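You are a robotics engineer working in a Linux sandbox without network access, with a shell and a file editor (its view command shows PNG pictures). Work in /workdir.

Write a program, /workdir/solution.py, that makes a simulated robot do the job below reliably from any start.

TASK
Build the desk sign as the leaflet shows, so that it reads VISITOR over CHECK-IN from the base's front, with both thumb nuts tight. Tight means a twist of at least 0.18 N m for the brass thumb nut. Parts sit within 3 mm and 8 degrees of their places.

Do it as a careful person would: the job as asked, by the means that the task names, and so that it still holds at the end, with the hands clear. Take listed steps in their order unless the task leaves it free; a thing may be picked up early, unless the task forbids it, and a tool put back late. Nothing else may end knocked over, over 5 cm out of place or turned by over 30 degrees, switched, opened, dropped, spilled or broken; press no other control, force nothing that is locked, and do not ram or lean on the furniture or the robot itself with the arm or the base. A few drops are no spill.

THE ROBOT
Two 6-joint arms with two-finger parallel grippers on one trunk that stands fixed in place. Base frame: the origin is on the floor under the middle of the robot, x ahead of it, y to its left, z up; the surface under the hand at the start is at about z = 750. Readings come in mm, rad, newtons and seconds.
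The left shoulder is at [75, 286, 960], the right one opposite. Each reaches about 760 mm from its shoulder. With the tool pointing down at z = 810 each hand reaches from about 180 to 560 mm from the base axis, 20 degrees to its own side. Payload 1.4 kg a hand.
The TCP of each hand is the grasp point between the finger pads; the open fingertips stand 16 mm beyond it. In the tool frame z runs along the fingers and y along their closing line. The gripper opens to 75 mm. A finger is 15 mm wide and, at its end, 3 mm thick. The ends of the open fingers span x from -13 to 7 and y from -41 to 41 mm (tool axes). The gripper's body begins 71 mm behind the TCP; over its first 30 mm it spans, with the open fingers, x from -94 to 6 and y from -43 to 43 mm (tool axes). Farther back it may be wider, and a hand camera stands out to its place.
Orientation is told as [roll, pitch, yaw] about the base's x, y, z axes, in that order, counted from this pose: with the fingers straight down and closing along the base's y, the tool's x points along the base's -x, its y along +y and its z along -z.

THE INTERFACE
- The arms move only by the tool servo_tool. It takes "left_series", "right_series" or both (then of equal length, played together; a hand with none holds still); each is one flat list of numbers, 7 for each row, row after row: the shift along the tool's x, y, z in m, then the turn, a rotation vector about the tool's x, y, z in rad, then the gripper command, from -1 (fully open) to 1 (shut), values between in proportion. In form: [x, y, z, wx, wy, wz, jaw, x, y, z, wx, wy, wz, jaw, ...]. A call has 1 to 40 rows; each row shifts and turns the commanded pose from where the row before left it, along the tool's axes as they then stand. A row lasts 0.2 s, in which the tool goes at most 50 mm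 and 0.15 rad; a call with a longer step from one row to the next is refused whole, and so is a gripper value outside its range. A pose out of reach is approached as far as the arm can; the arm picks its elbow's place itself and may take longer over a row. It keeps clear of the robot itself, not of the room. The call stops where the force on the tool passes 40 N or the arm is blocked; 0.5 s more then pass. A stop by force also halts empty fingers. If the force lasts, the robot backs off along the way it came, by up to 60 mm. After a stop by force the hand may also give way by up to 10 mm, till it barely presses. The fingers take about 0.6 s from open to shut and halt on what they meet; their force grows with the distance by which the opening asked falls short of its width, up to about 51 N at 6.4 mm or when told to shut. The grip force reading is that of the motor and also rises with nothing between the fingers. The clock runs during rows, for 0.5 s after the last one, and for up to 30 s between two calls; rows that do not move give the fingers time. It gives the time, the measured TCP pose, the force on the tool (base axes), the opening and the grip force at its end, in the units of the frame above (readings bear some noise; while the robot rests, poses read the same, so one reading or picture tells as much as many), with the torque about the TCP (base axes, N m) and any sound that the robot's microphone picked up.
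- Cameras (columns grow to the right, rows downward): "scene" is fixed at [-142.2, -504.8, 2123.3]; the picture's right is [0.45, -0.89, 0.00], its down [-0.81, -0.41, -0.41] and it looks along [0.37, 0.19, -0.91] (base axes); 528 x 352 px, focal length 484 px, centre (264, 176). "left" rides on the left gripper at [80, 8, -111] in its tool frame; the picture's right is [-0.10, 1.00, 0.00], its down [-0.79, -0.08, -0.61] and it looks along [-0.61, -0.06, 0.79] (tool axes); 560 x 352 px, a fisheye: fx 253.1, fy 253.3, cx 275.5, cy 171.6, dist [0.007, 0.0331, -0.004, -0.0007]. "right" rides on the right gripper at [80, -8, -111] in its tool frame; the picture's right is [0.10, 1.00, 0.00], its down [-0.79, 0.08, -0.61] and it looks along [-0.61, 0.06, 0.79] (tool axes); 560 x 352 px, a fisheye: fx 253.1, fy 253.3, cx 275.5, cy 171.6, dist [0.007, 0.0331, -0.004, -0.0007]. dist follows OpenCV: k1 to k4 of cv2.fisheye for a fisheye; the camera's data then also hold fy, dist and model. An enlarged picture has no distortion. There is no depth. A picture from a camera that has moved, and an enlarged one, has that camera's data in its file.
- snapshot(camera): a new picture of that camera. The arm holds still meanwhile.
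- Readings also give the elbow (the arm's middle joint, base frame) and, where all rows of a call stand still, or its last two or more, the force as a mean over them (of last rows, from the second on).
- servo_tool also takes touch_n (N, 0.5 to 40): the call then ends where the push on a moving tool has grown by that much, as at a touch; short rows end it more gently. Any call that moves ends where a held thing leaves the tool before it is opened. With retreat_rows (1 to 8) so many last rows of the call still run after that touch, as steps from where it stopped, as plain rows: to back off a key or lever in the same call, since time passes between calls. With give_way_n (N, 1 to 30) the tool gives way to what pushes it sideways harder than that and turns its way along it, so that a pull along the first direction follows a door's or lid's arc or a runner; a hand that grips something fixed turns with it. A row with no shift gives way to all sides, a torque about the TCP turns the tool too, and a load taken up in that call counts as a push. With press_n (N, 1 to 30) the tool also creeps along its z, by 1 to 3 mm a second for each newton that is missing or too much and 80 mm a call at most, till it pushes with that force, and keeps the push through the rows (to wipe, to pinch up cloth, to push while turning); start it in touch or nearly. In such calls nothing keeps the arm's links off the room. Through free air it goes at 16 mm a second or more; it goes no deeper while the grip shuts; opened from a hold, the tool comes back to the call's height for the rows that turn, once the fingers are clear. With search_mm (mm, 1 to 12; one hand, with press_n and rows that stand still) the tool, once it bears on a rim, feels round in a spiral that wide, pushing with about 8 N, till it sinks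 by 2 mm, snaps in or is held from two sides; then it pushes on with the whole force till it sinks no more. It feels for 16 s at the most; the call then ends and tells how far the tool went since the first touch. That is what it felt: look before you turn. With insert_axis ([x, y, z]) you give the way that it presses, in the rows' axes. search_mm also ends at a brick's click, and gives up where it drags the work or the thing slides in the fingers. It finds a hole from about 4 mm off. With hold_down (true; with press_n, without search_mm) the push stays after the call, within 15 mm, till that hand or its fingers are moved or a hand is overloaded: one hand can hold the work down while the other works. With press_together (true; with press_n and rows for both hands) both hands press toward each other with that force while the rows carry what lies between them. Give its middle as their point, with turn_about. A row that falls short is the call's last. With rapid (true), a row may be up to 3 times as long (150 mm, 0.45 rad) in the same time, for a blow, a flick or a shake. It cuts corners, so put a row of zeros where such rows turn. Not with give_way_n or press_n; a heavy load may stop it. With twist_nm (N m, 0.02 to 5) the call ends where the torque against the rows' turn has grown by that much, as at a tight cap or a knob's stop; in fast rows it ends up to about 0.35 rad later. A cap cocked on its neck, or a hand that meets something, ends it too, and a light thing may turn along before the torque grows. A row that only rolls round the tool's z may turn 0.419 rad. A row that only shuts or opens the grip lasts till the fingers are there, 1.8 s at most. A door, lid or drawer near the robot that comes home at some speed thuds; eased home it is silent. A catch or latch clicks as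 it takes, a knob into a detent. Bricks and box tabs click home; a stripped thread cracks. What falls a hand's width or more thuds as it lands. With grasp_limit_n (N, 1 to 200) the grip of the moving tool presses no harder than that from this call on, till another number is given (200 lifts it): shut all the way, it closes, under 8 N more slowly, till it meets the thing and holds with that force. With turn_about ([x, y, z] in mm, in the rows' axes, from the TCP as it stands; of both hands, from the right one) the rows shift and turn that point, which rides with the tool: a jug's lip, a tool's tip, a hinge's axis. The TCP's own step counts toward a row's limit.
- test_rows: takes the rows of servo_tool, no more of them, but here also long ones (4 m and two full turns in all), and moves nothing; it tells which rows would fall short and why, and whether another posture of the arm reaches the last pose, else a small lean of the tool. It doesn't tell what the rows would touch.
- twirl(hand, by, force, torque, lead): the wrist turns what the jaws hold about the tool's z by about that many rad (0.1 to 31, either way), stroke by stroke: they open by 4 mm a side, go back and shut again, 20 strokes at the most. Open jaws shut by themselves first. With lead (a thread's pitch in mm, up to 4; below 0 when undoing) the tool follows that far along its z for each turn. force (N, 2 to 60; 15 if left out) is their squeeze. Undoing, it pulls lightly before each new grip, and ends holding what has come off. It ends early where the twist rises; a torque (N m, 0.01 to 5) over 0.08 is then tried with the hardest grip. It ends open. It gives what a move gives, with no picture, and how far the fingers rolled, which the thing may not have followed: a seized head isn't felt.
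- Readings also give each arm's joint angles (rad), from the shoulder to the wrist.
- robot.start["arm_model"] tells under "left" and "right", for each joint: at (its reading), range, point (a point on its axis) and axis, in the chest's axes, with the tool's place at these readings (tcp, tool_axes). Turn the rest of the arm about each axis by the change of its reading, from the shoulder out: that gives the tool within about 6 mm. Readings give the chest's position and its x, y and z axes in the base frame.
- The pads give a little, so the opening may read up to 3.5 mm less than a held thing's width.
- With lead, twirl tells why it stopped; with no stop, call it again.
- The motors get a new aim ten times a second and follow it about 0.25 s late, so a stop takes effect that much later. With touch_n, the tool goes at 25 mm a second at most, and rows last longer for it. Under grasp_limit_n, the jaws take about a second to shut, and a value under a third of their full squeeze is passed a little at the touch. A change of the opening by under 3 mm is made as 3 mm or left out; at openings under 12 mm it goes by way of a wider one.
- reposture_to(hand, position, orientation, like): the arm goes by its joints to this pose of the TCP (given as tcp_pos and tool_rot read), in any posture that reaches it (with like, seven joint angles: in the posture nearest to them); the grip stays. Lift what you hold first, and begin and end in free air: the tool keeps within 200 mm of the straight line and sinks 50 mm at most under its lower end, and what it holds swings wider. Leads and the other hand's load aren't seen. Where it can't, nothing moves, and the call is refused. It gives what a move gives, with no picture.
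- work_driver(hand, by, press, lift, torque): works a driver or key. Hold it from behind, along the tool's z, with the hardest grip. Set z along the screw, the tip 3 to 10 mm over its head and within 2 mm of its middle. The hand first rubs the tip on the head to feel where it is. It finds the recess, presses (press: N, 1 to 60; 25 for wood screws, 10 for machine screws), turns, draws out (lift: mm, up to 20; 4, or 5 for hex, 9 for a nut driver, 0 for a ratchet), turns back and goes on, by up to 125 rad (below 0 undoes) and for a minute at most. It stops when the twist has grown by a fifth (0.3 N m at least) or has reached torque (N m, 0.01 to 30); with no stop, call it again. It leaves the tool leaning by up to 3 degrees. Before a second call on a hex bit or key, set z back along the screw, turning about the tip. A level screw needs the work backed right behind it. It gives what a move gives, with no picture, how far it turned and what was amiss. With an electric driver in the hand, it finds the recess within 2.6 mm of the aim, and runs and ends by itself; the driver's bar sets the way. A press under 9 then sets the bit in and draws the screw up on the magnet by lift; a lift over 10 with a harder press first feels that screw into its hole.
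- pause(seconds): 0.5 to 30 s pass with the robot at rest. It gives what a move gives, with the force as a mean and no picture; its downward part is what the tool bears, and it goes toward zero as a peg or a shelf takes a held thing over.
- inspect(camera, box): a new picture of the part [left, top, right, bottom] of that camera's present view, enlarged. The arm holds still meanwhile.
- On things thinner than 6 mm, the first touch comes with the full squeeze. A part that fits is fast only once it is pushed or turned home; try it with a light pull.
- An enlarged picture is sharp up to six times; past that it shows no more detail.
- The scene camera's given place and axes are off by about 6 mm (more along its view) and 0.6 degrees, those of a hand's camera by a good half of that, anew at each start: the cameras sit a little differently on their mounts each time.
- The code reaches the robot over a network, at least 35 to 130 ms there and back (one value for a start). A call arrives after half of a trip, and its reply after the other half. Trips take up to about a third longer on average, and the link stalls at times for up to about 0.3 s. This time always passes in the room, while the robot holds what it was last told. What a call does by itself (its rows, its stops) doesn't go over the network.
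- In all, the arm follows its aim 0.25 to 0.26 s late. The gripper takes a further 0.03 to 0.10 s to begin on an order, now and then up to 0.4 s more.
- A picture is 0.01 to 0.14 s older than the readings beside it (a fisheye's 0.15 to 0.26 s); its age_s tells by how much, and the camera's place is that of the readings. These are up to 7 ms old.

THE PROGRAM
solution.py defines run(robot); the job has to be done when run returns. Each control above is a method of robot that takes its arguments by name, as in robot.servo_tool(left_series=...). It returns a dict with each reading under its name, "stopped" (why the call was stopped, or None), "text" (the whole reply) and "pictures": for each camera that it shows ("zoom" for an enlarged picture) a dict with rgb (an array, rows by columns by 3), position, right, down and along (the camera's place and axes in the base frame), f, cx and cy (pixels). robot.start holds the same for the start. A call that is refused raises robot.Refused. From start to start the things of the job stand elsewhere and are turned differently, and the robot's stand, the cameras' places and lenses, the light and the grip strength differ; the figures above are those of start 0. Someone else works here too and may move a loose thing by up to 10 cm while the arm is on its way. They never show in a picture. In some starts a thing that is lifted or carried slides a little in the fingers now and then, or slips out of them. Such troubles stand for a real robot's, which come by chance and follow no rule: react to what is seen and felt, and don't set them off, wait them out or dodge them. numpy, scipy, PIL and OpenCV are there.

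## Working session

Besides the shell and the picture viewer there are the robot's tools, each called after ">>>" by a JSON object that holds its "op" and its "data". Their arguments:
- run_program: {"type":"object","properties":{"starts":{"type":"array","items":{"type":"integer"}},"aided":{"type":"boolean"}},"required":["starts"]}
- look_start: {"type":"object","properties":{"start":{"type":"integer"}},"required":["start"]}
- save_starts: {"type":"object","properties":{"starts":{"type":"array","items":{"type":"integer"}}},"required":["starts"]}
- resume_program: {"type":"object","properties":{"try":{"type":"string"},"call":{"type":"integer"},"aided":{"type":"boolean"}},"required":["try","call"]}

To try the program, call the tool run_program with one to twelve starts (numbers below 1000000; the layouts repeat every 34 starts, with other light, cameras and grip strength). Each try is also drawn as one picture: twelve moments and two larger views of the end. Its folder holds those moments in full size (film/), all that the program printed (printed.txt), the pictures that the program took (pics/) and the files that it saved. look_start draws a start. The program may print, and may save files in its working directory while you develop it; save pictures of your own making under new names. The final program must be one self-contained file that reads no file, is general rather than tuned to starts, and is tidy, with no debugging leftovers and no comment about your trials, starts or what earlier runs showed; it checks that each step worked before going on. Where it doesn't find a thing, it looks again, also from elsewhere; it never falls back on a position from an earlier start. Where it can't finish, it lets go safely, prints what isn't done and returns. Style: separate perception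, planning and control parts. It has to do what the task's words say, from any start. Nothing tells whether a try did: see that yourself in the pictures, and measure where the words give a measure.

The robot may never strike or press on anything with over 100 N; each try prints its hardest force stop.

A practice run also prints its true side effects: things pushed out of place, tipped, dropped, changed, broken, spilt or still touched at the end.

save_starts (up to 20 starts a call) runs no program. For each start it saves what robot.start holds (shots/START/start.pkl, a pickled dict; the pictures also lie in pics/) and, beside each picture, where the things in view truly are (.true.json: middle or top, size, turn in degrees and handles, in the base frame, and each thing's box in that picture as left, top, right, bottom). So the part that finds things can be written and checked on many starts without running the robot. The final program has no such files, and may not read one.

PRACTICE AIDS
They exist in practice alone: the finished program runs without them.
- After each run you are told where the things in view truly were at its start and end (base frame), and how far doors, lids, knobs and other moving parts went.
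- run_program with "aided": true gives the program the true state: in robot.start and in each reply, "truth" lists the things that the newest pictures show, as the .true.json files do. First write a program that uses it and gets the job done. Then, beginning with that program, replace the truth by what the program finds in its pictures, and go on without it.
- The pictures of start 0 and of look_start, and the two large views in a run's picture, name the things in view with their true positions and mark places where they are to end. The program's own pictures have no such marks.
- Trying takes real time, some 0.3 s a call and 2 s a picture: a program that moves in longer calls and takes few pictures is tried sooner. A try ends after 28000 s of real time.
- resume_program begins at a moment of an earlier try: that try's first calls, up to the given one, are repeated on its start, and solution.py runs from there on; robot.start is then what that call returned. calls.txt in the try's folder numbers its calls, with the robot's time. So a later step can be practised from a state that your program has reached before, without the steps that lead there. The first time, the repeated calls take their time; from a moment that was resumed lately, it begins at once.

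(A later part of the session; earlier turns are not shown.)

```bash
cd /workdir; cat src/75_grasps.py
```

```text
# ======================================================================================
# Planning: grasps, and changes of grasp by way of the desk
# ======================================================================================

class Grasp:
    """The tool's pose in a thing's frame, the width between the pads, and how poor a hold it is.

    With a skew the fingers meet the thing turned by that much, and align it as they shut."""

    def __init__(self, tool, width, cost, skew=None):
        self.tool, self.width, self.cost = tool, width, cost
        self.entry = tool if skew is None else frame(rotation(skew)) @ tool
        self.gap = round(min(width + 18 + (0 if skew is None else 24 * np.linalg.norm(skew)), MAX_GAP))


Hold = namedtuple("Hold", "arm grasp")
Stage = namedtuple("Stage", "release rest cost")
STEEPEST, STAGE_COST, TYPICAL_SQUEEZE = -0.4, 12.0, 1.2
GRIPPER_HULL = gripper_points(30)[ConvexHull(gripper_points(30)).vertices]


def grasp_frame(closing, approach, tip):
    """The tool's pose with the fingertips' middle at `tip`."""
    return frame(np.c_[np.cross(closing, approach), closing, approach], tip - 16 * approach)


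def tile_grasps():
    """Grasps across each pair of faces, from all around, deep and shallow."""
    grasps = []
    for axis, flip, angle in itertools.product(range(3), (1, -1), np.arange(0, 360, 10) * DEG):
        closing = flip * np.eye(3)[axis]
        approach = np.roll([0, np.cos(angle), np.sin(angle)], axis)
        steep = abs(approach[2])
        asides = (0, -13, 13, -19, 19)[:1 + 2 * (axis < 2) * ((steep < 0.9) * 1 + (steep < 0.7))]
        forward = [7 * np.cross(closing, np.round(approach))] * int(axis == 0 and steep > 0.9)
        for aim in [*np.outer(asides, UP), *forward]:
            slope = np.maximum(np.abs(approach), 1e-9)
            before, beyond = (((TILE / 2 + way * aim * np.sign(approach)) / slope).min() for way in (1, -1))
            for bite, cost in ((24, 0.0), (17, 0.5), (9.5, 2.0), (6.5, 3.5)):
                if bite < before + beyond + 1 and (bite > 7 or before < 10):
                    tool = grasp_frame(closing, approach, aim + (bite - before) * approach)
                    grasps.append(Grasp(tool, TILE[axis], cost + 0.5 * axis + aim @ aim / 18**2))
    return grasps


def nut_grasps():
    """Grasps across the head, from above, from below and from the side; and across the faces."""
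    grasps = []
    for beyond, cost in ((6.5, 0.0), (3.5, 1.0), (1.0, 2.5)):
        for angle in np.arange(0, 360, 10) * DEG:
            approach = np.array([np.sin(angle), 0, np.cos(angle)])
            tool = grasp_frame(np.array([0, 1, 0]), approach, 2.5 * UP + beyond * approach)
            grasps.append(Grasp(tool, 2 * NUT_HEAD[0], cost))
        for flip in (1, -1):
            tool = grasp_frame(flip * UP, np.array([1, 0, 0]), np.array([beyond - 3, 0, 0]))
            grasps.append(Grasp(tool, NUT_HEAD[2] - NUT_COLLAR[1], cost + 3))
    return grasps


def rail_grasps():
    """Grasps across a rail near its right end, with the camera on that end's side."""
    return [Grasp(shift(0, -along, depth) @ frame(rot_x(tilt * DEG) @ rot_z(np.pi / 2) @ FINGERS_DOWN)
                  @ shift(0, 0, -16), 28.0, abs(along - 115) / 12 + abs(tilt) / 20 + cost)
            for along in (70, 85, 100, 115, 124) for tilt in (-10, 0, 10, 20, 30)
            for depth, cost in ((-6, 0.0), (-2, 1.0), (2.5, 3.0))]


GRASPS = {Tile: tile_grasps(), Nut: nut_grasps(), Rail: rail_grasps()}

# By how many degrees a grasp may be skewed about the vertical, and about a level axis.
SKEWS = {Tile: ((-28, -14, 14, 28), (-8, 8)), Nut: ((-10, 10), ()), Rail: ((), (-10, -5, 5, 10))}

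# How a part may be let go on the desk, how it then rests, and what that costs.
RESTS = {
    Tile: [(np.eye(3), np.eye(3), 0.0),
           *((turn(way * np.pi / 2),) * 2 + (6.0,) for turn in (rot_x, rot_y) for way in (-1, 1))],
    Nut: [(np.eye(3), np.eye(3), 0.0), *((rot_y(way * 15 * DEG), np.eye(3), 2.5) for way in (-1, 1)),
          *((rot_y(way * angle * DEG), rot_y(way * np.pi / 2), cost)
            for way in (-1, 1) for angle, cost in ((90, 8.0), (102, 10.0)))],
    Rail: [(np.eye(3), np.eye(3), 0.0)]}


def skewed(grasp, thing):
    """The skewed variants of a grasp, for a thing as it lies."""
    up = thing.pose[2, :3]
    axes = up, np.cross(up, grasp.tool[:3, 1])
    return [Grasp(grasp.tool, grasp.width, grasp.cost + abs(angle) / 5, axis * angle * DEG)
            for axis, angles in zip(axes, SKEWS[type(thing)]) for angle in angles]


def rough_costs(arms, tools, poses):
    """About how awkward each arm's tool, given in a thing's frame, is at each of the thing's
    poses; this minds only the arm and the desk."""
    tools, costs = np.reshape(tools, (-1, 4, 4)), np.full((len(arms), len(poses)), np.inf)
    steep = tools[:, :3, 2] @ poses[:, 2, :3].T < STEEPEST
    for arm in dict.fromkeys(arms):
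        pairs = np.argwhere(steep & np.array([other is arm for other in arms])[:, None])
        for rows, columns in (part.T for part in np.array_split(pairs, len(pairs) // 20000 + 1)):
            placed = poses[columns] @ tools[rows]
            height = (placed[:, 2, :3] @ GRIPPER_HULL.T).min(1) + placed[:, 2, 3] - DESK
            room = arm.room(arm.rough_joints(placed))
            cost = (3 * (1 + placed[:, 2, 2]) + 0.1 / np.maximum(room, 0.02)
                    + np.maximum(6 / np.maximum(height, TIGHT), TYPICAL_SQUEEZE))
            costs[rows, columns] = np.where((room > 0.02) & (height > TIGHT), cost, np.inf)
    return costs


def leeway(arm, tool, move, distances):
    """The first of these distances by which the arm can move the tool from a pose; else 0."""
    return next((d for d in distances if arm.joints_for(move(tool, d), margin=0.04) is not None), 0.0)


def grasp_cost(arm, tool, grasp, obstacles, needed=TIGHT):
    """How awkward it is to take or leave a thing with the tool at a pose; inf if impossible."""
    joints = arm.joints_for(tool, margin=0.02 + 0.015 * needed)
    if tool[2, 2] > STEEPEST or joints is None:
        return np.inf
    opened, closed = gripper_points(grasp.gap), gripper_points(round(grasp.width))
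    clear = obstacles.clearance(transform(tool, opened), 12.0)
    if clear <= needed or not obstacles.allow_links(arm, joints):
        return np.inf
    back, lift = leeway(arm, tool, backed, APPROACHES), leeway(arm, tool, raised, LIFTS)
    if not (back and lift):
        return np.inf
    for way, points in [*((backed(tool, share * back), opened) for share in (0.2, 0.45, 0.7, 1)),
                        *((raised(tool, share * lift), closed) for share in (0, 0.5, 1))]:
        clear = obstacles.clearance(transform(way, points), clear)
        if clear <= needed:
            return np.inf
    return (3 * (1 + tool[2, 2]) + 6 / clear + 0.1 / arm.room(joints)
            + (APPROACHES[0] - back + LIFTS[0] - lift) / 15)


def free_spots(scene, thing, shunned):
    """Places on the bare desk with room around them, spread out, as (cost, place)."""
    spots = level_grid(DESK, 12.0).reshape(-1, 3)
    spots = spots[(spots[:, :2] @ scene.extent[:, :2].T + scene.extent[:, 2]).max(1) < -25]
    for other in shunned:
        spots = spots[other.distance(spots) > 130]
    low, high = (np.min([other.distance(spots + height * UP) for other in scene.things(thing)
                         if other.corners[:, 2].max() > DESK + height], 0) for height in (2, 95))
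    costs = np.where(low > 32, 60 / np.clip(low, 32, 90) + 80 / np.clip(high, 20, 160), np.inf)
    chosen = []
    while np.isfinite(costs.min()):
        chosen.append((costs.min(), spots[costs.argmin()]))
        costs[np.linalg.norm(spots - chosen[-1][1], axis=1) < 60] = np.inf
    return chosen


def stages(thing, spots, obstacles):
    """The ways in which a thing can be left at these spots."""
    corners = transform(inverse(thing.pose), thing.corners)

    def on_desk(axes, spot):
        return frame(axes, spot - (corners @ axes[2]).min() * UP)

    found = [Stage(on_desk(rot_z(yaw) @ release, spot), on_desk(rot_z(yaw) @ rest, spot),
                   STAGE_COST + cost + own + np.linalg.norm(spot - thing.place) / 400)
             for cost, spot in spots for release, rest, own in RESTS[type(thing)]
             for yaw in np.arange(0, 360, 30) * DEG]
    if isinstance(thing, Rail):
        points = load_points(thing, shift(0, 0, 8))
        found = [s for s in found if obstacles.clearance(transform(s.rest, points), 8.0) > 7.5]
    return found


class Transfer:
    """Plans how a thing gets into a grasp that suits a goal, by way of the desk if need be.

    `goal(arm, grasp)` tells how awkward a grasp is for what is to be done with the thing; without
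    a goal any stage will do that is not near the shunned things. All choices are first rated
    roughly; the most promising are then rated exactly."""

    def __init__(self, scene, thing, arms, goal=None, shunned=()):
        self.thing, self.obstacles = thing, Obstacles(scene.things(thing))
        self.aliases = np.array(thing.aliases)
        self.holds = [Hold(arm, grasp) for arm in arms for grasp in GRASPS[type(thing)]]
        self.goals = np.array([goal(*hold) if goal else np.inf for hold in self.holds])
        if np.isfinite(self.goals).any():
            self.goals -= self.goals.min()
        self.stages = stages(thing, free_spots(scene, thing, shunned), self.obstacles)
        self.releases, self.rests = (np.reshape([stage[k] for stage in self.stages], (-1, 4, 4)) for k in (0, 1))
        self.own = np.array([stage.cost for stage in self.stages])

    @staticmethod
    def _leavings(holds, releases):
        """The rough costs of leaving the thing from these holds at these poses."""
        return rough_costs([hold.arm for hold in holds], [hold.grasp.tool for hold in holds], releases)

    def _takings(self, holds, poses):
        """The rough costs of taking the thing, by hold, pose and alias."""
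        costs = rough_costs([hold.arm for hold in holds], [hold.grasp.entry for hold in holds],
                            (poses[:, None] @ self.aliases).reshape(-1, 4, 4))
        own = np.array([hold.grasp.cost for hold in holds])
        return (costs + own[:, None]).reshape(len(holds), len(poses), len(self.aliases))

    def _take(self, hold, pose, rough):
        """The exact cost of taking the thing at a pose, and the alias with which it is lowest."""
        (arm, grasp), best = hold, (np.inf, None)
        for k in np.argsort(rough):
            if rough[k] < best[0]:
                cost = grasp.cost + grasp_cost(arm, pose @ self.aliases[k] @ grasp.entry, grasp, self.obstacles)
                best = (cost, self.aliases[k]) if cost < best[0] else best
        return best

    def _onward(self, goals, column):
        """The exact cost of a stage and of going on from it."""
        pose, finals, best = self.rests[column], np.flatnonzero(np.isfinite(goals)), np.inf
        takings = self._takings([self.holds[row] for row in finals], pose[None])[:, 0]
        rough = takings.min(1) + goals[finals]
        for k in np.argsort(rough)[:8]:
            if rough[k] < best:
                best = min(best, self._take(self.holds[finals[k]], pose, takings[k])[0] + goals[finals[k]])
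        return self.own[column] + best

    def _rough_onward(self, goals):
        """The rough cost of each stage and of going on from it."""
        finals, onward = np.flatnonzero(np.isfinite(goals)), np.full(len(self.stages), np.inf)
        for rows in np.array_split(finals, len(finals) // 30 + 1):
            takings = self._takings([self.holds[row] for row in rows], self.rests).min(2)
            onward = np.minimum(onward, (takings + goals[rows, None]).min(0, initial=np.inf))
        return self.own + onward

    def _best(self, holds, takings, leavings, onward, goals):
        """The total cost, the hold's number and the stage of the best way through a stage."""
        onward, rated = onward.copy(), set()
        for _ in range(1500 if leavings.size else 0):
            totals = takings[:, None] + leavings + onward
            row, column = np.unravel_index(totals.argmin(), totals.shape)
            if not np.isfinite(totals[row, column]):
                break
            if goals is not None and column not in rated:
                onward[column] = self._onward(goals, column)
                rated.add(column)
            elif (row, column) not in rated:
                arm, grasp = holds[row]
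                leavings[row, column] = grasp_cost(arm, self.releases[column] @ grasp.tool, grasp, self.obstacles)
                rated.add((row, column))
            else:
                return totals[row, column], row, self.stages[column]
        return np.inf, None, None

    def _staging(self, holds, takings):
        """The best way through a stage from which the goal is one, two or three grasps away;
        failing that, through any stage."""
        leavings, goals = self._leavings(holds, self.releases), self.goals
        for _ in range(3):
            onward = self._rough_onward(goals)
            best = self._best(holds, takings, leavings, onward, goals)
            if np.isfinite(best[0]):
                return best
            useful = np.argsort(onward)[:min(np.isfinite(onward).sum(), 150)]
            goals = (self._leavings(self.holds, self.releases[useful]) + onward[useful]).min(1, initial=np.inf)
        cost, row, stage = self._best(holds, takings, leavings, self.own, None)
        return cost + 3 * STAGE_COST, row, stage

    def _first(self, holds, goals):
        pose = self.thing.pose
        rough = self._takings(holds, pose[None])[:, 0]
        takes = {row: self._take(holds[row], pose, rough[row]) for row in np.flatnonzero(np.isfinite(goals))}
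        cost, row = min(((takes[row][0] + goals[row], row) for row in takes), default=(np.inf, None))
        stage = None
        if cost > STAGE_COST + 6:
            takes = [self._take(hold, pose, costs) for hold, costs in zip(holds, rough)]
            rows = [row for row, take in enumerate(takes) if np.isfinite(take[0])]
            staged = self._staging([holds[row] for row in rows], np.array([takes[row][0] for row in rows]))
            if staged[0] < cost:
                cost, row, stage = staged[0], rows[staged[1]], staged[2]
        return (*holds[row], takes[row][1], stage) if np.isfinite(cost) else None

    def first_hold(self, direct=True):
        """The arm, the grasp and the alias with which to take the thing, and its stage, which is
        None if the grasp suits the goal; None if the thing can't be taken."""
        goals = self.goals if direct else np.full(len(self.holds), np.inf)
        found = self._first(self.holds, goals)
        if found is None:
            holds = [Hold(arm, variant) for arm, grasp in self.holds for variant in skewed(grasp, self.thing)]
            found = self._first(holds, np.repeat(goals, len(holds) // len(goals)))
        return found

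    def stage_for(self, arm, grasp):
        """Where to leave the thing that is held with this grasp."""
        stage = self._staging([Hold(arm, grasp)], np.zeros(1))[2]
        if stage is None:
            raise Trouble(f"there is no place for {self.thing.name}")
        return stage


# ======================================================================================
# Planning: the parts' places
# ======================================================================================

TILT_ACROSS, TILT_ALONG = 11 * DEG, 4.5 * DEG
NUT_HOVER, STARTING_HEIGHTS, TURNING_HEIGHTS = 18.0, (-3, 11), (-6, 0)


class Slot:
    """A tile's place. The tile goes in leaning to the left and to one side (`side` is 1 away
    from the reader, -1 toward), so that one corner leads. That corner's place is told from
    the slot's own corner: inward across the slot, inward along it, and up from the rim."""

    def __init__(self, host, index, side=1):
        self.host, self.index, self.side = host, index, side
        self.ways = np.array([-side, -1, 1])
        self.lead = np.array([side, 1, -1]) * TILE / 2
        self.rim = np.array([0, slot_y(index, len(host.row)), host.height])
        self.corner = self.rim - self.ways * (*SLOT_SIZE, 0) / 2

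    @property
    def seat(self):
        return self.host.pose @ shift(*self.rim + (TILE[2] / 2 - SLOT_DEPTH) * UP)

    def leaning(self, place, lean=1.0):
        """The tile's pose with its leading corner at a place, and that share of the full lean."""
        axes = rot_y(lean * self.side * TILT_ACROSS) @ rot_x(-lean * TILT_ALONG)
        return self.host.pose @ frame(axes, self.corner + self.ways * place) @ shift(*-self.lead)

    def place_of(self, pose):
        """The place of the leading corner of a tile with this pose."""
        return (transform(inverse(self.host.pose) @ pose, self.lead) - self.corner) * self.ways

    def direction(self, vector):
        return self.host.pose[:3, :3] @ (self.ways * vector)

    def cost(self, arm, grasp, obstacles, needed=TIGHT):
        """How awkward a grasp is for putting a tile in; the camera has to be on the right."""
        x, y, z = grasp.tool[:3, :3].T
        tip = transform(grasp.tool, (0, 0, 16))
        if abs(y[0]) < 0.95 or x[1] > -0.6 or z[1] < -0.2 or not -6 < tip[2] < 19:
            return np.inf
        poses = [self.leaning((3, 3, -3)), self.leaning((0.6, 0.6, -SLOT_DEPTH), 0.0)]
        return sum(grasp_cost(arm, pose @ grasp.tool, grasp, obstacles, needed) for pose in poses)


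def rail_cost(arm, grasp, rail, base, obstacles):
    """How awkward a grasp is for putting a rail over the posts."""
    tools = [base.pose @ shift(0, 0, height) @ grasp.tool for height in (rail.seat, POST_TIP + 15)]
    if arm.joints_for(tools[1], margin=0.08) is None:
        return np.inf
    return grasp_cost(arm, tools[0], grasp, obstacles)


def stroke_yaws(arm, tip, tool, heights):
    """The yaws, clockwise, through which an arm can turn a nut at these heights over a post's
    tip; `tool` is the tool's pose in the nut's frame."""
    yaws = heading(tip - arm.foot) + np.arange(112, -113, -8) * DEG
    free = [all(arm.joints_for(frame(rot_z(yaw), tip + height * UP) @ tool, margin=0.08) is not None
                for height in heights) for yaw in yaws]
    runs, count = ndimage.label(free)
    return max((yaws[runs == k + 1] for k in range(count)), key=len, default=yaws[:0])


def starting_yaws(arm, tip, tool):
    """The yaws of a nut's first turn; at the first of them it can also be held over the tip."""
    yaws, high = (stroke_yaws(arm, tip, tool, heights) for heights in (STARTING_HEIGHTS, [NUT_HOVER + 8]))
    return yaws[yaws <= high[0]] if np.isin(high, yaws).any() else yaws[:0]


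def turning_tool(arm, tip):
    """The tool's pose, in a seated nut's frame, with which an arm has the longest stroke."""
    tools = [frame(rot_y(-tilt * DEG) @ FINGERS_DOWN, 3.5 * UP) @ shift(0, 0, -12) for tilt in (0, 10, 20, 30)]
    return max(tools, key=lambda tool: len(stroke_yaws(arm, tip, tool, TURNING_HEIGHTS)) - 12 * abs(tool[2, 0]))


def nut_cost(arm, grasp, tip):
    """How awkward a grasp is for starting a nut on a post."""
    if grasp.tool[2, 2] > -np.cos(35 * DEG) or abs(grasp.tool[2, 1]) > 0.1:
        return np.inf
    count = len(starting_yaws(arm, tip, grasp.tool))
    return 100 / count + 4 * abs(grasp.tool[2, 0]) if count > 10 else np.inf
```

```bash
cd /workdir; cat src/80_hand.py src/85_skills.py
```

```text
# ======================================================================================
# Control: one hand
# ======================================================================================

HALF_BAND = np.array([0.004, 0.015, 0.015, 0.010, 0.012, 0.011])
STIFFNESS = np.array([80.0, 80.0, 80.0, 10.0, 10.0, 10.0]) * 1000
ROW_SHIFT, ROW_TURN, MAX_ROWS, FAST = 45.0, 0.14, 40, 60.0


class Hand:
    """Moves one arm. Its joints stop short of their command by a friction band, so each
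    command is sent that far beyond its goal; the bands are learned on the way."""

    def __init__(self, robot, side):
        self.robot, self.side = robot, side
        self.reading = robot.start
        read = self.read_pose()
        self.arm = Arm(side, inverse(read) @ camera_pose(robot.start["pictures"][side]))
        self.command = self.joints
        self.band, self.anchored, self.strain = HALF_BAND.copy(), np.zeros(6), 0.0
        self.jaw, self.white = -1.0, np.zeros(3, np.float32)
        self.lens = Picture(robot.start["pictures"][side], self.arm, self.command, self.gap, self.white)
        self.held, self.grip, self.width = None, None, 0.0

    def read_pose(self):
        axes = Rotation.from_euler("xyz", self.reading[self.side + "_tool_rot"]).as_matrix()
        return frame(axes @ FINGERS_DOWN, self.reading[self.side + "_tcp_pos"])

    @property
    def joints(self):
        return self.arm.backward(self.read_pose())

    @property
    def preload(self):
        return preload_of(self.command, self.joints)

    @property
    def tool(self):
        return self.arm.true_tool(self.joints, self.preload)

    @property
    def gap(self):
        return self.reading[self.side + "_finger_gap"]

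    @property
    def twist(self):
        """The torque against a clockwise turn about the vertical, with the joints' friction."""
        return self.reading[self.side + "_moment"][2]

    @property
    def grasp(self):
        return Grasp(inverse(self.grip), self.width, 0.0)

    @property
    def holds(self):
        return self.held is not None and self.width - 4 < self.gap < self.width + 2.5

    def look(self):
        data = self.robot.snapshot(camera=self.side)["pictures"][self.side]
        return Picture(data, self.arm, self.command, self.gap, self.white)

    def zoom(self, points, least=60.0):
        """An enlarged picture that holds these points."""
        pixels = self.lens.seen_from(self.joints).project(points)
        size = np.array(self.lens.rgb.shape[1::-1])
        half = np.clip(np.ptp(pixels, axis=0).max() / 2 + 8, least / 2, size[1] / 2)
        middle = np.clip((pixels.min(0) + pixels.max(0)) / 2, half, size - half)
        box = np.r_[middle - half, middle + half].round().tolist()
        data = self.robot.inspect(camera=self.side, box=box)["pictures"]["zoom"]
        return Picture(data, self.arm, self.command, self.gap, self.white)

    def send(self, commands, rest=1, **options):
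        """Play one row for each joint command, and some rows that stand still."""
        poses = [self.arm.forward(joints) for joints in [self.command, *commands]]
        steps = [inverse(a) @ b for a, b in zip(poses, poses[1:])] + [np.eye(4)] * rest
        rows = np.array([[*(step[:3, 3] / 1000), *rotation_vector(step), self.jaw] for step in steps])
        for first in range(0, len(rows), MAX_ROWS):
            series = {self.side + "_series": rows[first:first + MAX_ROWS].ravel().tolist()}
            try:
                self.reading = self.robot.servo_tool(**series, **options)
                stopped = self.reading["stopped"] or ("short" in self.reading["text"] and "it fell short")
            except self.robot.Refused as refusal:
                stopped = refusal
            if stopped:
                self.command, self.anchored, self.strain = self.joints, np.zeros(6), 0.0
                raise Trouble(f"the {self.side} arm stopped: {stopped}")
        self.command = commands[-1] if len(commands) else self.command

    def _rows_to(self, start, end, pace):
        """Commands from one to another in steps that a row can make."""
        for count in itertools.count(1):
            commands = np.linspace(start, end, count + 1)
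            poses = [self.arm.forward(joints) for joints in commands]
            steps = np.array([difference(a, b) for a, b in zip(poses, poses[1:])])
            turn, move = np.linalg.norm(steps.reshape(-1, 2, 3), axis=2).max(0)
            if turn < ROW_TURN and move < ROW_SHIFT and (np.abs(end - start) * LEVERS).max() < pace * count:
                return list(commands[1:])

    def follow(self, postures, pace=FAST, dwell=1, strains=None, least=0.2):
        """Go through these postures, in a straight line of the joints from each to the next.

        With strains, the commands lie that much farther still, to push on something. In free
        air the joints come to rest a band short of the command; that tells where the command
        is, and how wide the bands are."""
        commands, here, free = [self.command], self.joints, strains is None
        lead, run = self.command - here - self.strain, np.zeros(6)
        for posture, strain in zip(postures, [0.0] * len(postures) if free else strains):
            step = posture - here
            moving = np.abs(step) * LEVERS > np.where(step * lead >= self.band * np.abs(step) / 2, 0, least)
            posture = np.where(moving, posture, here)
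            turned = np.where(moving, np.sign(step) * self.band, lead)
            if np.abs(turned - lead).max() > 0.004:
                commands += self._rows_to(commands[-1], here + turned + self.strain, FAST)
            commands += self._rows_to(commands[-1], posture + turned + strain, pace)
            commands += commands[-1:] * dwell
            run = np.where(moving & (run * step < 0), 0, run) + posture - here
            here, lead, self.strain = posture, turned, strain
        before = self.joints
        self.send(commands[1:], (4 if pace > FAST / 2 else 2) - dwell)
        if free:
            way = np.sign(lead)
            slid = (np.abs(run) > 0.015) | ((self.joints - before) * way * LEVERS > 0.4)
            short = (self.command - self.joints) * way - self.band
            self.band = self.band + 0.15 * np.clip(short, -0.01, 0.01) * (self.anchored == -way)
            self.anchored = np.where(slid, way, 0)
            stuck = np.clip(self.command - self.joints, -self.band, self.band)
            self.command = self.joints + np.where(slid, way * self.band, stuck)

    def posture_for(self, tool):
        """The joints for a true pose, with the backlash of the way there."""
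        joints = self.arm.joints_for(tool, self.preload, 0.0)
        if joints is None:
            raise Trouble("a pose is out of reach")
        moving = np.abs(joints - self.joints) > 0.001
        preload = np.where(moving, np.sign(joints - self.joints), self.preload)
        better = self.arm.joints_for(tool, preload, 0.0)
        return joints if better is None else better

    def line(self, *goals, pace=15.0):
        """Go through true poses in straight lines."""
        postures = []
        for start, goal in zip([self.tool, *goals], goals):
            twist = difference(start, goal)
            count = int(max(np.linalg.norm(twist[3:]) / 14, np.linalg.norm(twist[:3]) / 0.1)) + 1
            postures += [self.posture_for(nudged(start, twist * (k + 1) / count)) for k in range(count)]
        self.follow(postures, pace, dwell=0)

    def push(self, stages, point, pace=4.0):
        """Go through true poses while a point of the tool pushes with a force; stages are
        pairs of a pose and a force."""
        postures = [self.posture_for(tool) for tool, _ in stages]
        strains = [self.arm.point_rates(joints, point) @ force / STIFFNESS
                   for joints, (_, force) in zip(postures, stages)]
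        self.follow(postures, pace, dwell=0, strains=strains, least=0.7)

    def trim(self, goal, within=1.0, tries=3):
        """Bring the tool to a true pose near by; gives the error left."""
        for attempt in range(tries + 1):
            twist = difference(self.tool, goal)
            error = max(np.linalg.norm(twist[3:]), 60 * np.linalg.norm(twist[:3]))
            if error < within or attempt == tries:
                return error
            posture = self.posture_for(goal)
            miss = np.abs(posture - self.joints) * LEVERS
            self.follow([np.where(miss > min(0.5 * within, 0.5 * miss.max()), posture, self.joints)], dwell=0)

    def relax(self):
        """Take the push out of the joints."""
        self.send(self._rows_to(self.command, self.joints, FAST), rest=0)
        self.anchored, self.strain = np.zeros(6), 0.0

    def anchor(self):
        """Move every joint a little, upward, to learn where its command is."""
        self.follow([self.joints - 0.03 * np.r_[np.sign(self.joints[0]), 1, 1, np.sign(self.joints[3:])]])

    def aim_gap(self, gap):
        """The fingers go to this gap during the next move."""
        self.jaw = float(np.clip(1 - 2 * gap / MAX_GAP, -1, 1))

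    def open(self, gap):
        self.aim_gap(gap)
        self.send([], rest=2)

    def shut(self, squeeze=200):
        self.aim_gap(0)
        self.send([], rest=2, grasp_limit_n=squeeze)

    def take(self, thing, grasp):
        """Shut on a thing; the pads centre it and turn it square to themselves."""
        self.shut()
        self.held, self.width = thing, grasp.width
        off = inverse(self.tool) @ thing.pose @ grasp.entry
        self.grip = twist_frame(np.r_[rotation_vector(off), off[:3, 3]] * (0, 1, 0, 1, 0, 1)) @ inverse(grasp.tool)
        if not self.holds:
            raise Trouble(f"{thing.name} is not between the fingers")
        thing.pinched = np.abs(grasp.tool[:3, 1]).argmax()

    def measure(self, others, *points):
        """Take a picture of the held thing, and of these points, and correct the grip by it;
        other things may hide a part of it."""
        thing = self.held
        if not self.holds:
            raise Trouble(f"{thing.name} is no longer between the fingers")
        thing.pose = self.tool @ self.grip
        picture = self.look() if isinstance(thing, Rail) else self.zoom(np.concatenate([thing.corners, *points]), 130)
        self.grip = find_in_hand(thing, self.grip, picture, others)
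        return picture

    def release(self):
        """Open gently and draw the fingers back."""
        self.relax()
        self.open(max(self.gap, self.width) + 18)
        if self.held is not None:
            self.held.pinched = None
        self.held = None
        self.withdraw()

    def lift(self):
        self.line(raised(self.tool, leeway(self.arm, self.tool, raised, (*LIFTS, 10))))

    def withdraw(self):
        """Go back along the fingers, or else upward, as far as the arm can."""
        tool = self.tool
        for move, distances in ((backed, APPROACHES), (raised, LIFTS), (backed, (20, 10))):
            if distance := leeway(self.arm, tool, move, distances):
                return self.line(move(tool, distance), pace=20)


# ======================================================================================
# Control: fitting the parts
# ======================================================================================

NO_FORCE = np.zeros(3)


class Seating:
    """Puts the held tile into a slot. Its leading corner goes in where there is room, is
    pushed into the slot's corner, and stays there while the tile is raised upright."""

    HIGH, OVER = (4.0, 7.0, 50.0), (3.2, 4.0)

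    def __init__(self, hand, slot, scene):
        self.hand, self.slot, self.scene, self.host = hand, slot, scene, slot.host

    def tool(self, place, lean=1.0):
        return self.slot.leaning(place, lean) @ inverse(self.hand.grip)

    def felt(self):
        return self.slot.place_of(self.hand.tool @ self.hand.grip)

    def push(self, *stages, pace=4.0):
        """Stages are the leading corner's place, the lean, and the force toward the corner."""
        self.hand.push([(self.tool(place, lean), -self.slot.direction(force)) for place, lean, force in stages],
                       transform(self.hand.grip, self.slot.lead), pace)

    def measure(self):
        around = transform(self.host.pose, self.slot.rim + box_corners((-24, -60, 0), (24, 16, 0)))
        picture = self.hand.measure([self.scene.base], around)
        self.slot.host = self.scene.as_seen(self.host, picture)
        return picture

    def touch_down(self):
        """Set the tile on the rim. A picture tells least along its line of sight, so the tile
        is taken to be where, on that line, it touches."""
        self.hand.line(self.tool((*self.OVER, 12)), pace=10)
        self.hand.line(self.tool((*self.OVER, 3)), pace=4)
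        self.hand.trim(self.tool((*self.OVER, 3)), 1.8, 1)
        self.push(((*self.OVER, -4.5), 1.0, NO_FORCE), pace=3)
        eye, pose = self.measure().eye, self.hand.held.pose
        poses = [shift(*step * unit(transform(pose, self.slot.lead) - eye)) @ pose
                 for step in np.arange(-5, 5, 0.1)]
        places = np.array([self.slot.place_of(pose) for pose in poses])
        depths = ((SLOT_SIZE - places[:, :2]) * np.tan([TILT_ACROSS, TILT_ALONG])).min(1)
        touching = places[:, 2] < -depths * np.all(places[:, :2] > 0, axis=1)
        if touching.any() and not touching[0]:
            self.hand.grip = inverse(self.hand.tool) @ poses[touching.argmax()]

    def slide_in(self):
        """Whether the tile goes down to the slot's floor."""
        corner = (0.4, 0.2, min(self.felt()[2], -1.8) - 0.3)
        self.push((corner, 1.0, (3, 3, 4)))
        if np.any(self.felt()[:2] > (1.6, 1.4)):
            self.push((corner, 1.0, (4.5, 4.5, 3)))
        if np.any(self.felt()[:2] < (-3, -4.5)):
            return False
        self.push(((0.7, 0.3, -4.5), 0.8, (2.3, 2.3, 4)), ((0.5, 0.3, -6), 0.55, (1.7, 1.7, 5.5)),
                  ((0.3, 0.2, -7), 0.3, (1.5, 1.5, 7)), pace=5)
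        if self.felt()[2] > -4.5:
            return False
        self.push(((0.5, 0.5, -7), 0.0, (0, 0, 5)), pace=6)
        return self.felt()[2] < -5.5

    def run(self):
        for _ in range(4):
            self.measure()
            obstacles = Obstacles(self.scene.things(self.hand.held))
            if not np.isfinite(self.slot.cost(self.hand.arm, self.hand.grasp, obstacles, 0.0)):
                break
            self.touch_down()
            if self.slide_in():
                return
            self.hand.relax()
            self.hand.line(raised(self.hand.tool, 18), pace=6)
            self.hand.line(self.tool(self.HIGH))
        raise Trouble("the tile doesn't go into its slot")


class Mounting:
    """Puts the held rail over the posts: at each step of theirs first the hole near the hand,
    then the far one, which is swung to and fro until it drops."""

    def __init__(self, hand, scene):
        self.hand, self.scene, self.base = hand, scene, scene.base

    def tool(self, near, far, offset=(0, 0), swing=0.0):
        """The tool's pose with the holes at these heights."""
        axes = rot_z(swing / (2 * POST_Y)) @ rot_x((far - near) / (2 * POST_Y))
        hole = frame(axes, (offset[0], offset[1] - POST_Y, near))
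        return self.base.pose @ hole @ shift(0, POST_Y, 0) @ inverse(self.hand.grip)

    def beside(self, height):
        return self.tool(POST_TIP + height, POST_TIP + height + 2, (-30, 0))

    def felt(self):
        """The heights of the near hole and of the far one."""
        holes = np.c_[Base.posts, (0, 0)]
        return transform(inverse(self.base.pose) @ self.hand.tool @ self.hand.grip, holes)[:, 2]

    def push(self, tools, force=NO_FORCE):
        self.hand.push([(tool, force) for tool in tools], transform(self.hand.grip, (0, -60, 0)), 3)

    def pass_step(self, level):
        """Whether both holes go over the step of the posts that ends at this height."""
        self.hand.line(self.tool(level + 5, level + 12), pace=8)
        self.hand.trim(self.tool(level + 5, level + 12))
        self.push([self.tool(level - 5, level + 7)])
        for radius in (1.5, 3.0):
            if self.felt()[0] > level - 2.5:
                self.push([self.tool(level - 5, level + 7, offset) for offset in [*circle(radius, 0, 8), (0, 0)]])
        if self.felt()[0] > level - 2.5:
            return False
        self.push([self.tool(level - 6, level - 9)])
        for width in (9, 18):
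            self.push([self.tool(level - 6, level - 9, swing=swing) for swing in (width, -width, 0)])
            if self.felt()[1] < level - 4:
                return True
        return False

    def run(self):
        seat = self.hand.held.seat
        for _ in range(3):
            self.hand.line(self.beside(10))
            self.base = self.scene.as_seen(self.scene.base, self.hand.measure([]))
            if all(self.pass_step(top) for _, top in POST_STEPS[::-1] if top > seat):
                self.hand.line(self.tool(seat + 1, seat + 1), pace=6)
                self.push([self.tool(seat - 1, seat - 1)], -2 * UP)
                if np.all(self.felt() < seat + (2.5, 5)):
                    return
            self.hand.relax()
            self.hand.line(self.tool(POST_TIP + 12, POST_TIP + 14), pace=6)
        raise Trouble("the rail doesn't go over the posts")


class AtPost:
    """Work at the tip of one post."""

    def __init__(self, hand, post, scene):
        self.hand, self.post, self.scene = hand, post, scene
        self.tip = transform(scene.base.pose, (*post, POST_TIP))

    @property
    def shank(self):
        return self.tip + box_corners((-9, -9, -85), (9, 9, 0))

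    def find_tip(self, picture):
        self.tip = transform(self.scene.as_seen(self.scene.base, picture).pose, (*self.post, POST_TIP))


class Threading(AtPost):
    """Puts the held thumb nut on a post and gives it its first turn."""

    @property
    def yaws(self):
        if not np.isfinite(nut_cost(self.hand.arm, self.hand.grasp, self.tip)):
            raise Trouble("the nut has turned in the fingers")
        return starting_yaws(self.hand.arm, self.tip, self.hand.grasp.tool)

    def tool(self, height, yaw):
        """The tool's pose with the nut's collar that high over the post's tip."""
        return frame(rot_z(yaw), self.tip + (height - NUT_COLLAR[1]) * UP) @ inverse(self.hand.grip)

    def felt(self):
        """The nut's collar from the post's tip."""
        return transform(self.hand.tool @ self.hand.grip, NUT_COLLAR[1] * UP) - self.tip

    def push(self, height, yaws, force, pace):
        self.hand.push([(self.tool(height, yaw), -force * UP) for yaw in yaws], self.hand.grip[:3, 3], pace)

    def run(self):
        hand = self.hand
        for _ in range(4):
            hand.line(self.tool(NUT_HOVER, self.yaws[0]))
            self.find_tip(hand.measure([], self.shank))
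            yaws = self.yaws
            hand.line(self.tool(3, yaws[0]), pace=4)
            hand.trim(self.tool(3, yaws[0]), 0.7, 4)
            self.push(-6, yaws[:1], 0, 3)
            self.push(-9, yaws[:1], 2, 3)
            self.push(self.felt()[2] - 0.5, yaws, 3, FAST)
            if self.felt()[2] < -3 and np.linalg.norm(self.felt()[:2]) < 5:
                return
            hand.relax()
            hand.line(self.tool(3, yaws[-1]), pace=4)
            hand.follow([hand.posture_for(self.tool(3, yaw)) for yaw in yaws[::-1]], dwell=0)
        raise Trouble("the nut doesn't go on its post")


class Screwing(AtPost):
    """Screws a started thumb nut down, stroke by stroke, and tightens it."""

    OPEN, LIGHT_SQUEEZE, WHOLE_WAY = 50.0, 14.0, 9 * 2 * np.pi
    SEATING_TWIST, TIGHT_TWIST, TIGHTENING_LEAD = 0.08, 0.28, 2.6 * DEG

    def __init__(self, hand, post, scene, nut):
        super().__init__(hand, post, scene)
        self.nut, self.hold = nut, turning_tool(hand.arm, self.tip)
        self.yaws = stroke_yaws(hand.arm, self.tip, self.hold, TURNING_HEIGHTS)
        self.friction = []

    def tool(self, yaw):
        return frame(rot_z(yaw), self.tip + (NUT_SEAT - POST_TIP) * UP) @ self.hold

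    def above(self):
        """A pose over the nut from which the fingers can come down around it."""
        for yaw in self.yaws:
            if distance := leeway(self.hand.arm, self.tool(yaw), backed, APPROACHES[1:]):
                return backed(self.tool(yaw), distance)
        raise Trouble("the nut is out of reach")

    @property
    def yaw(self):
        middle = self.yaws.mean()
        return middle + heading(rot_z(-middle) @ -self.hand.tool[:3, 0])

    def regrip(self, yaw, squeeze):
        """Let the nut go, turn to a yaw and grip it there."""
        hand = self.hand
        hand.relax()
        hand.open(self.OPEN)
        yaws = np.linspace(self.yaw, yaw, int(abs(yaw - self.yaw) / (8 * DEG)) + 2)
        hand.follow([hand.posture_for(self.tool(yaw)) for yaw in yaws], dwell=0)
        hand.shut(squeeze)
        if abs(hand.gap - 2 * NUT_HEAD[0]) > 4:
            raise Trouble("the nut is not on its post", self.nut)

    def turn(self, yaws):
        self.hand.push([(self.tool(yaw), -UP) for yaw in yaws], np.zeros(3), FAST)

    def run_down(self):
        """One stroke with a grip that slips at a light twist; whether the nut met the rail."""
        self.regrip(self.yaws[0], self.LIGHT_SQUEEZE)
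        for part in np.array_split(self.yaws[1:], 3):
            self.turn(part)
            if len(self.friction) >= 3 and self.hand.twist > np.median(self.friction) + self.SEATING_TWIST:
                return True
            self.friction.append(self.hand.twist)
        return False

    def tighten(self):
        """Whether the nut stands against the full twist. The wrist's command leads it by a
        fixed angle, which bounds the twist."""
        self.regrip(self.yaws[len(self.yaws) // 3], 200)
        start, stands = self.yaw, 0
        while stands < 2 and start - self.yaw < 50 * DEG:
            before = self.yaw
            self.turn([before - self.TIGHTENING_LEAD])
            firm = self.hand.twist > np.median(self.friction) + self.TIGHT_TWIST
            stands += firm or before - self.yaw < 0.2 * DEG
        return stands == 2 and firm

    def run(self):
        self.find_tip(self.hand.zoom(self.shank))
        self.hand.line(self.tool(self.yaw), pace=8)
        strokes = int(self.WHOLE_WAY / np.ptp(self.yaws))
        for stroke in range(2 * strokes):
            if (self.run_down() or stroke >= strokes) and self.tighten():
                return
        raise Trouble("the nut doesn't get tight")
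```

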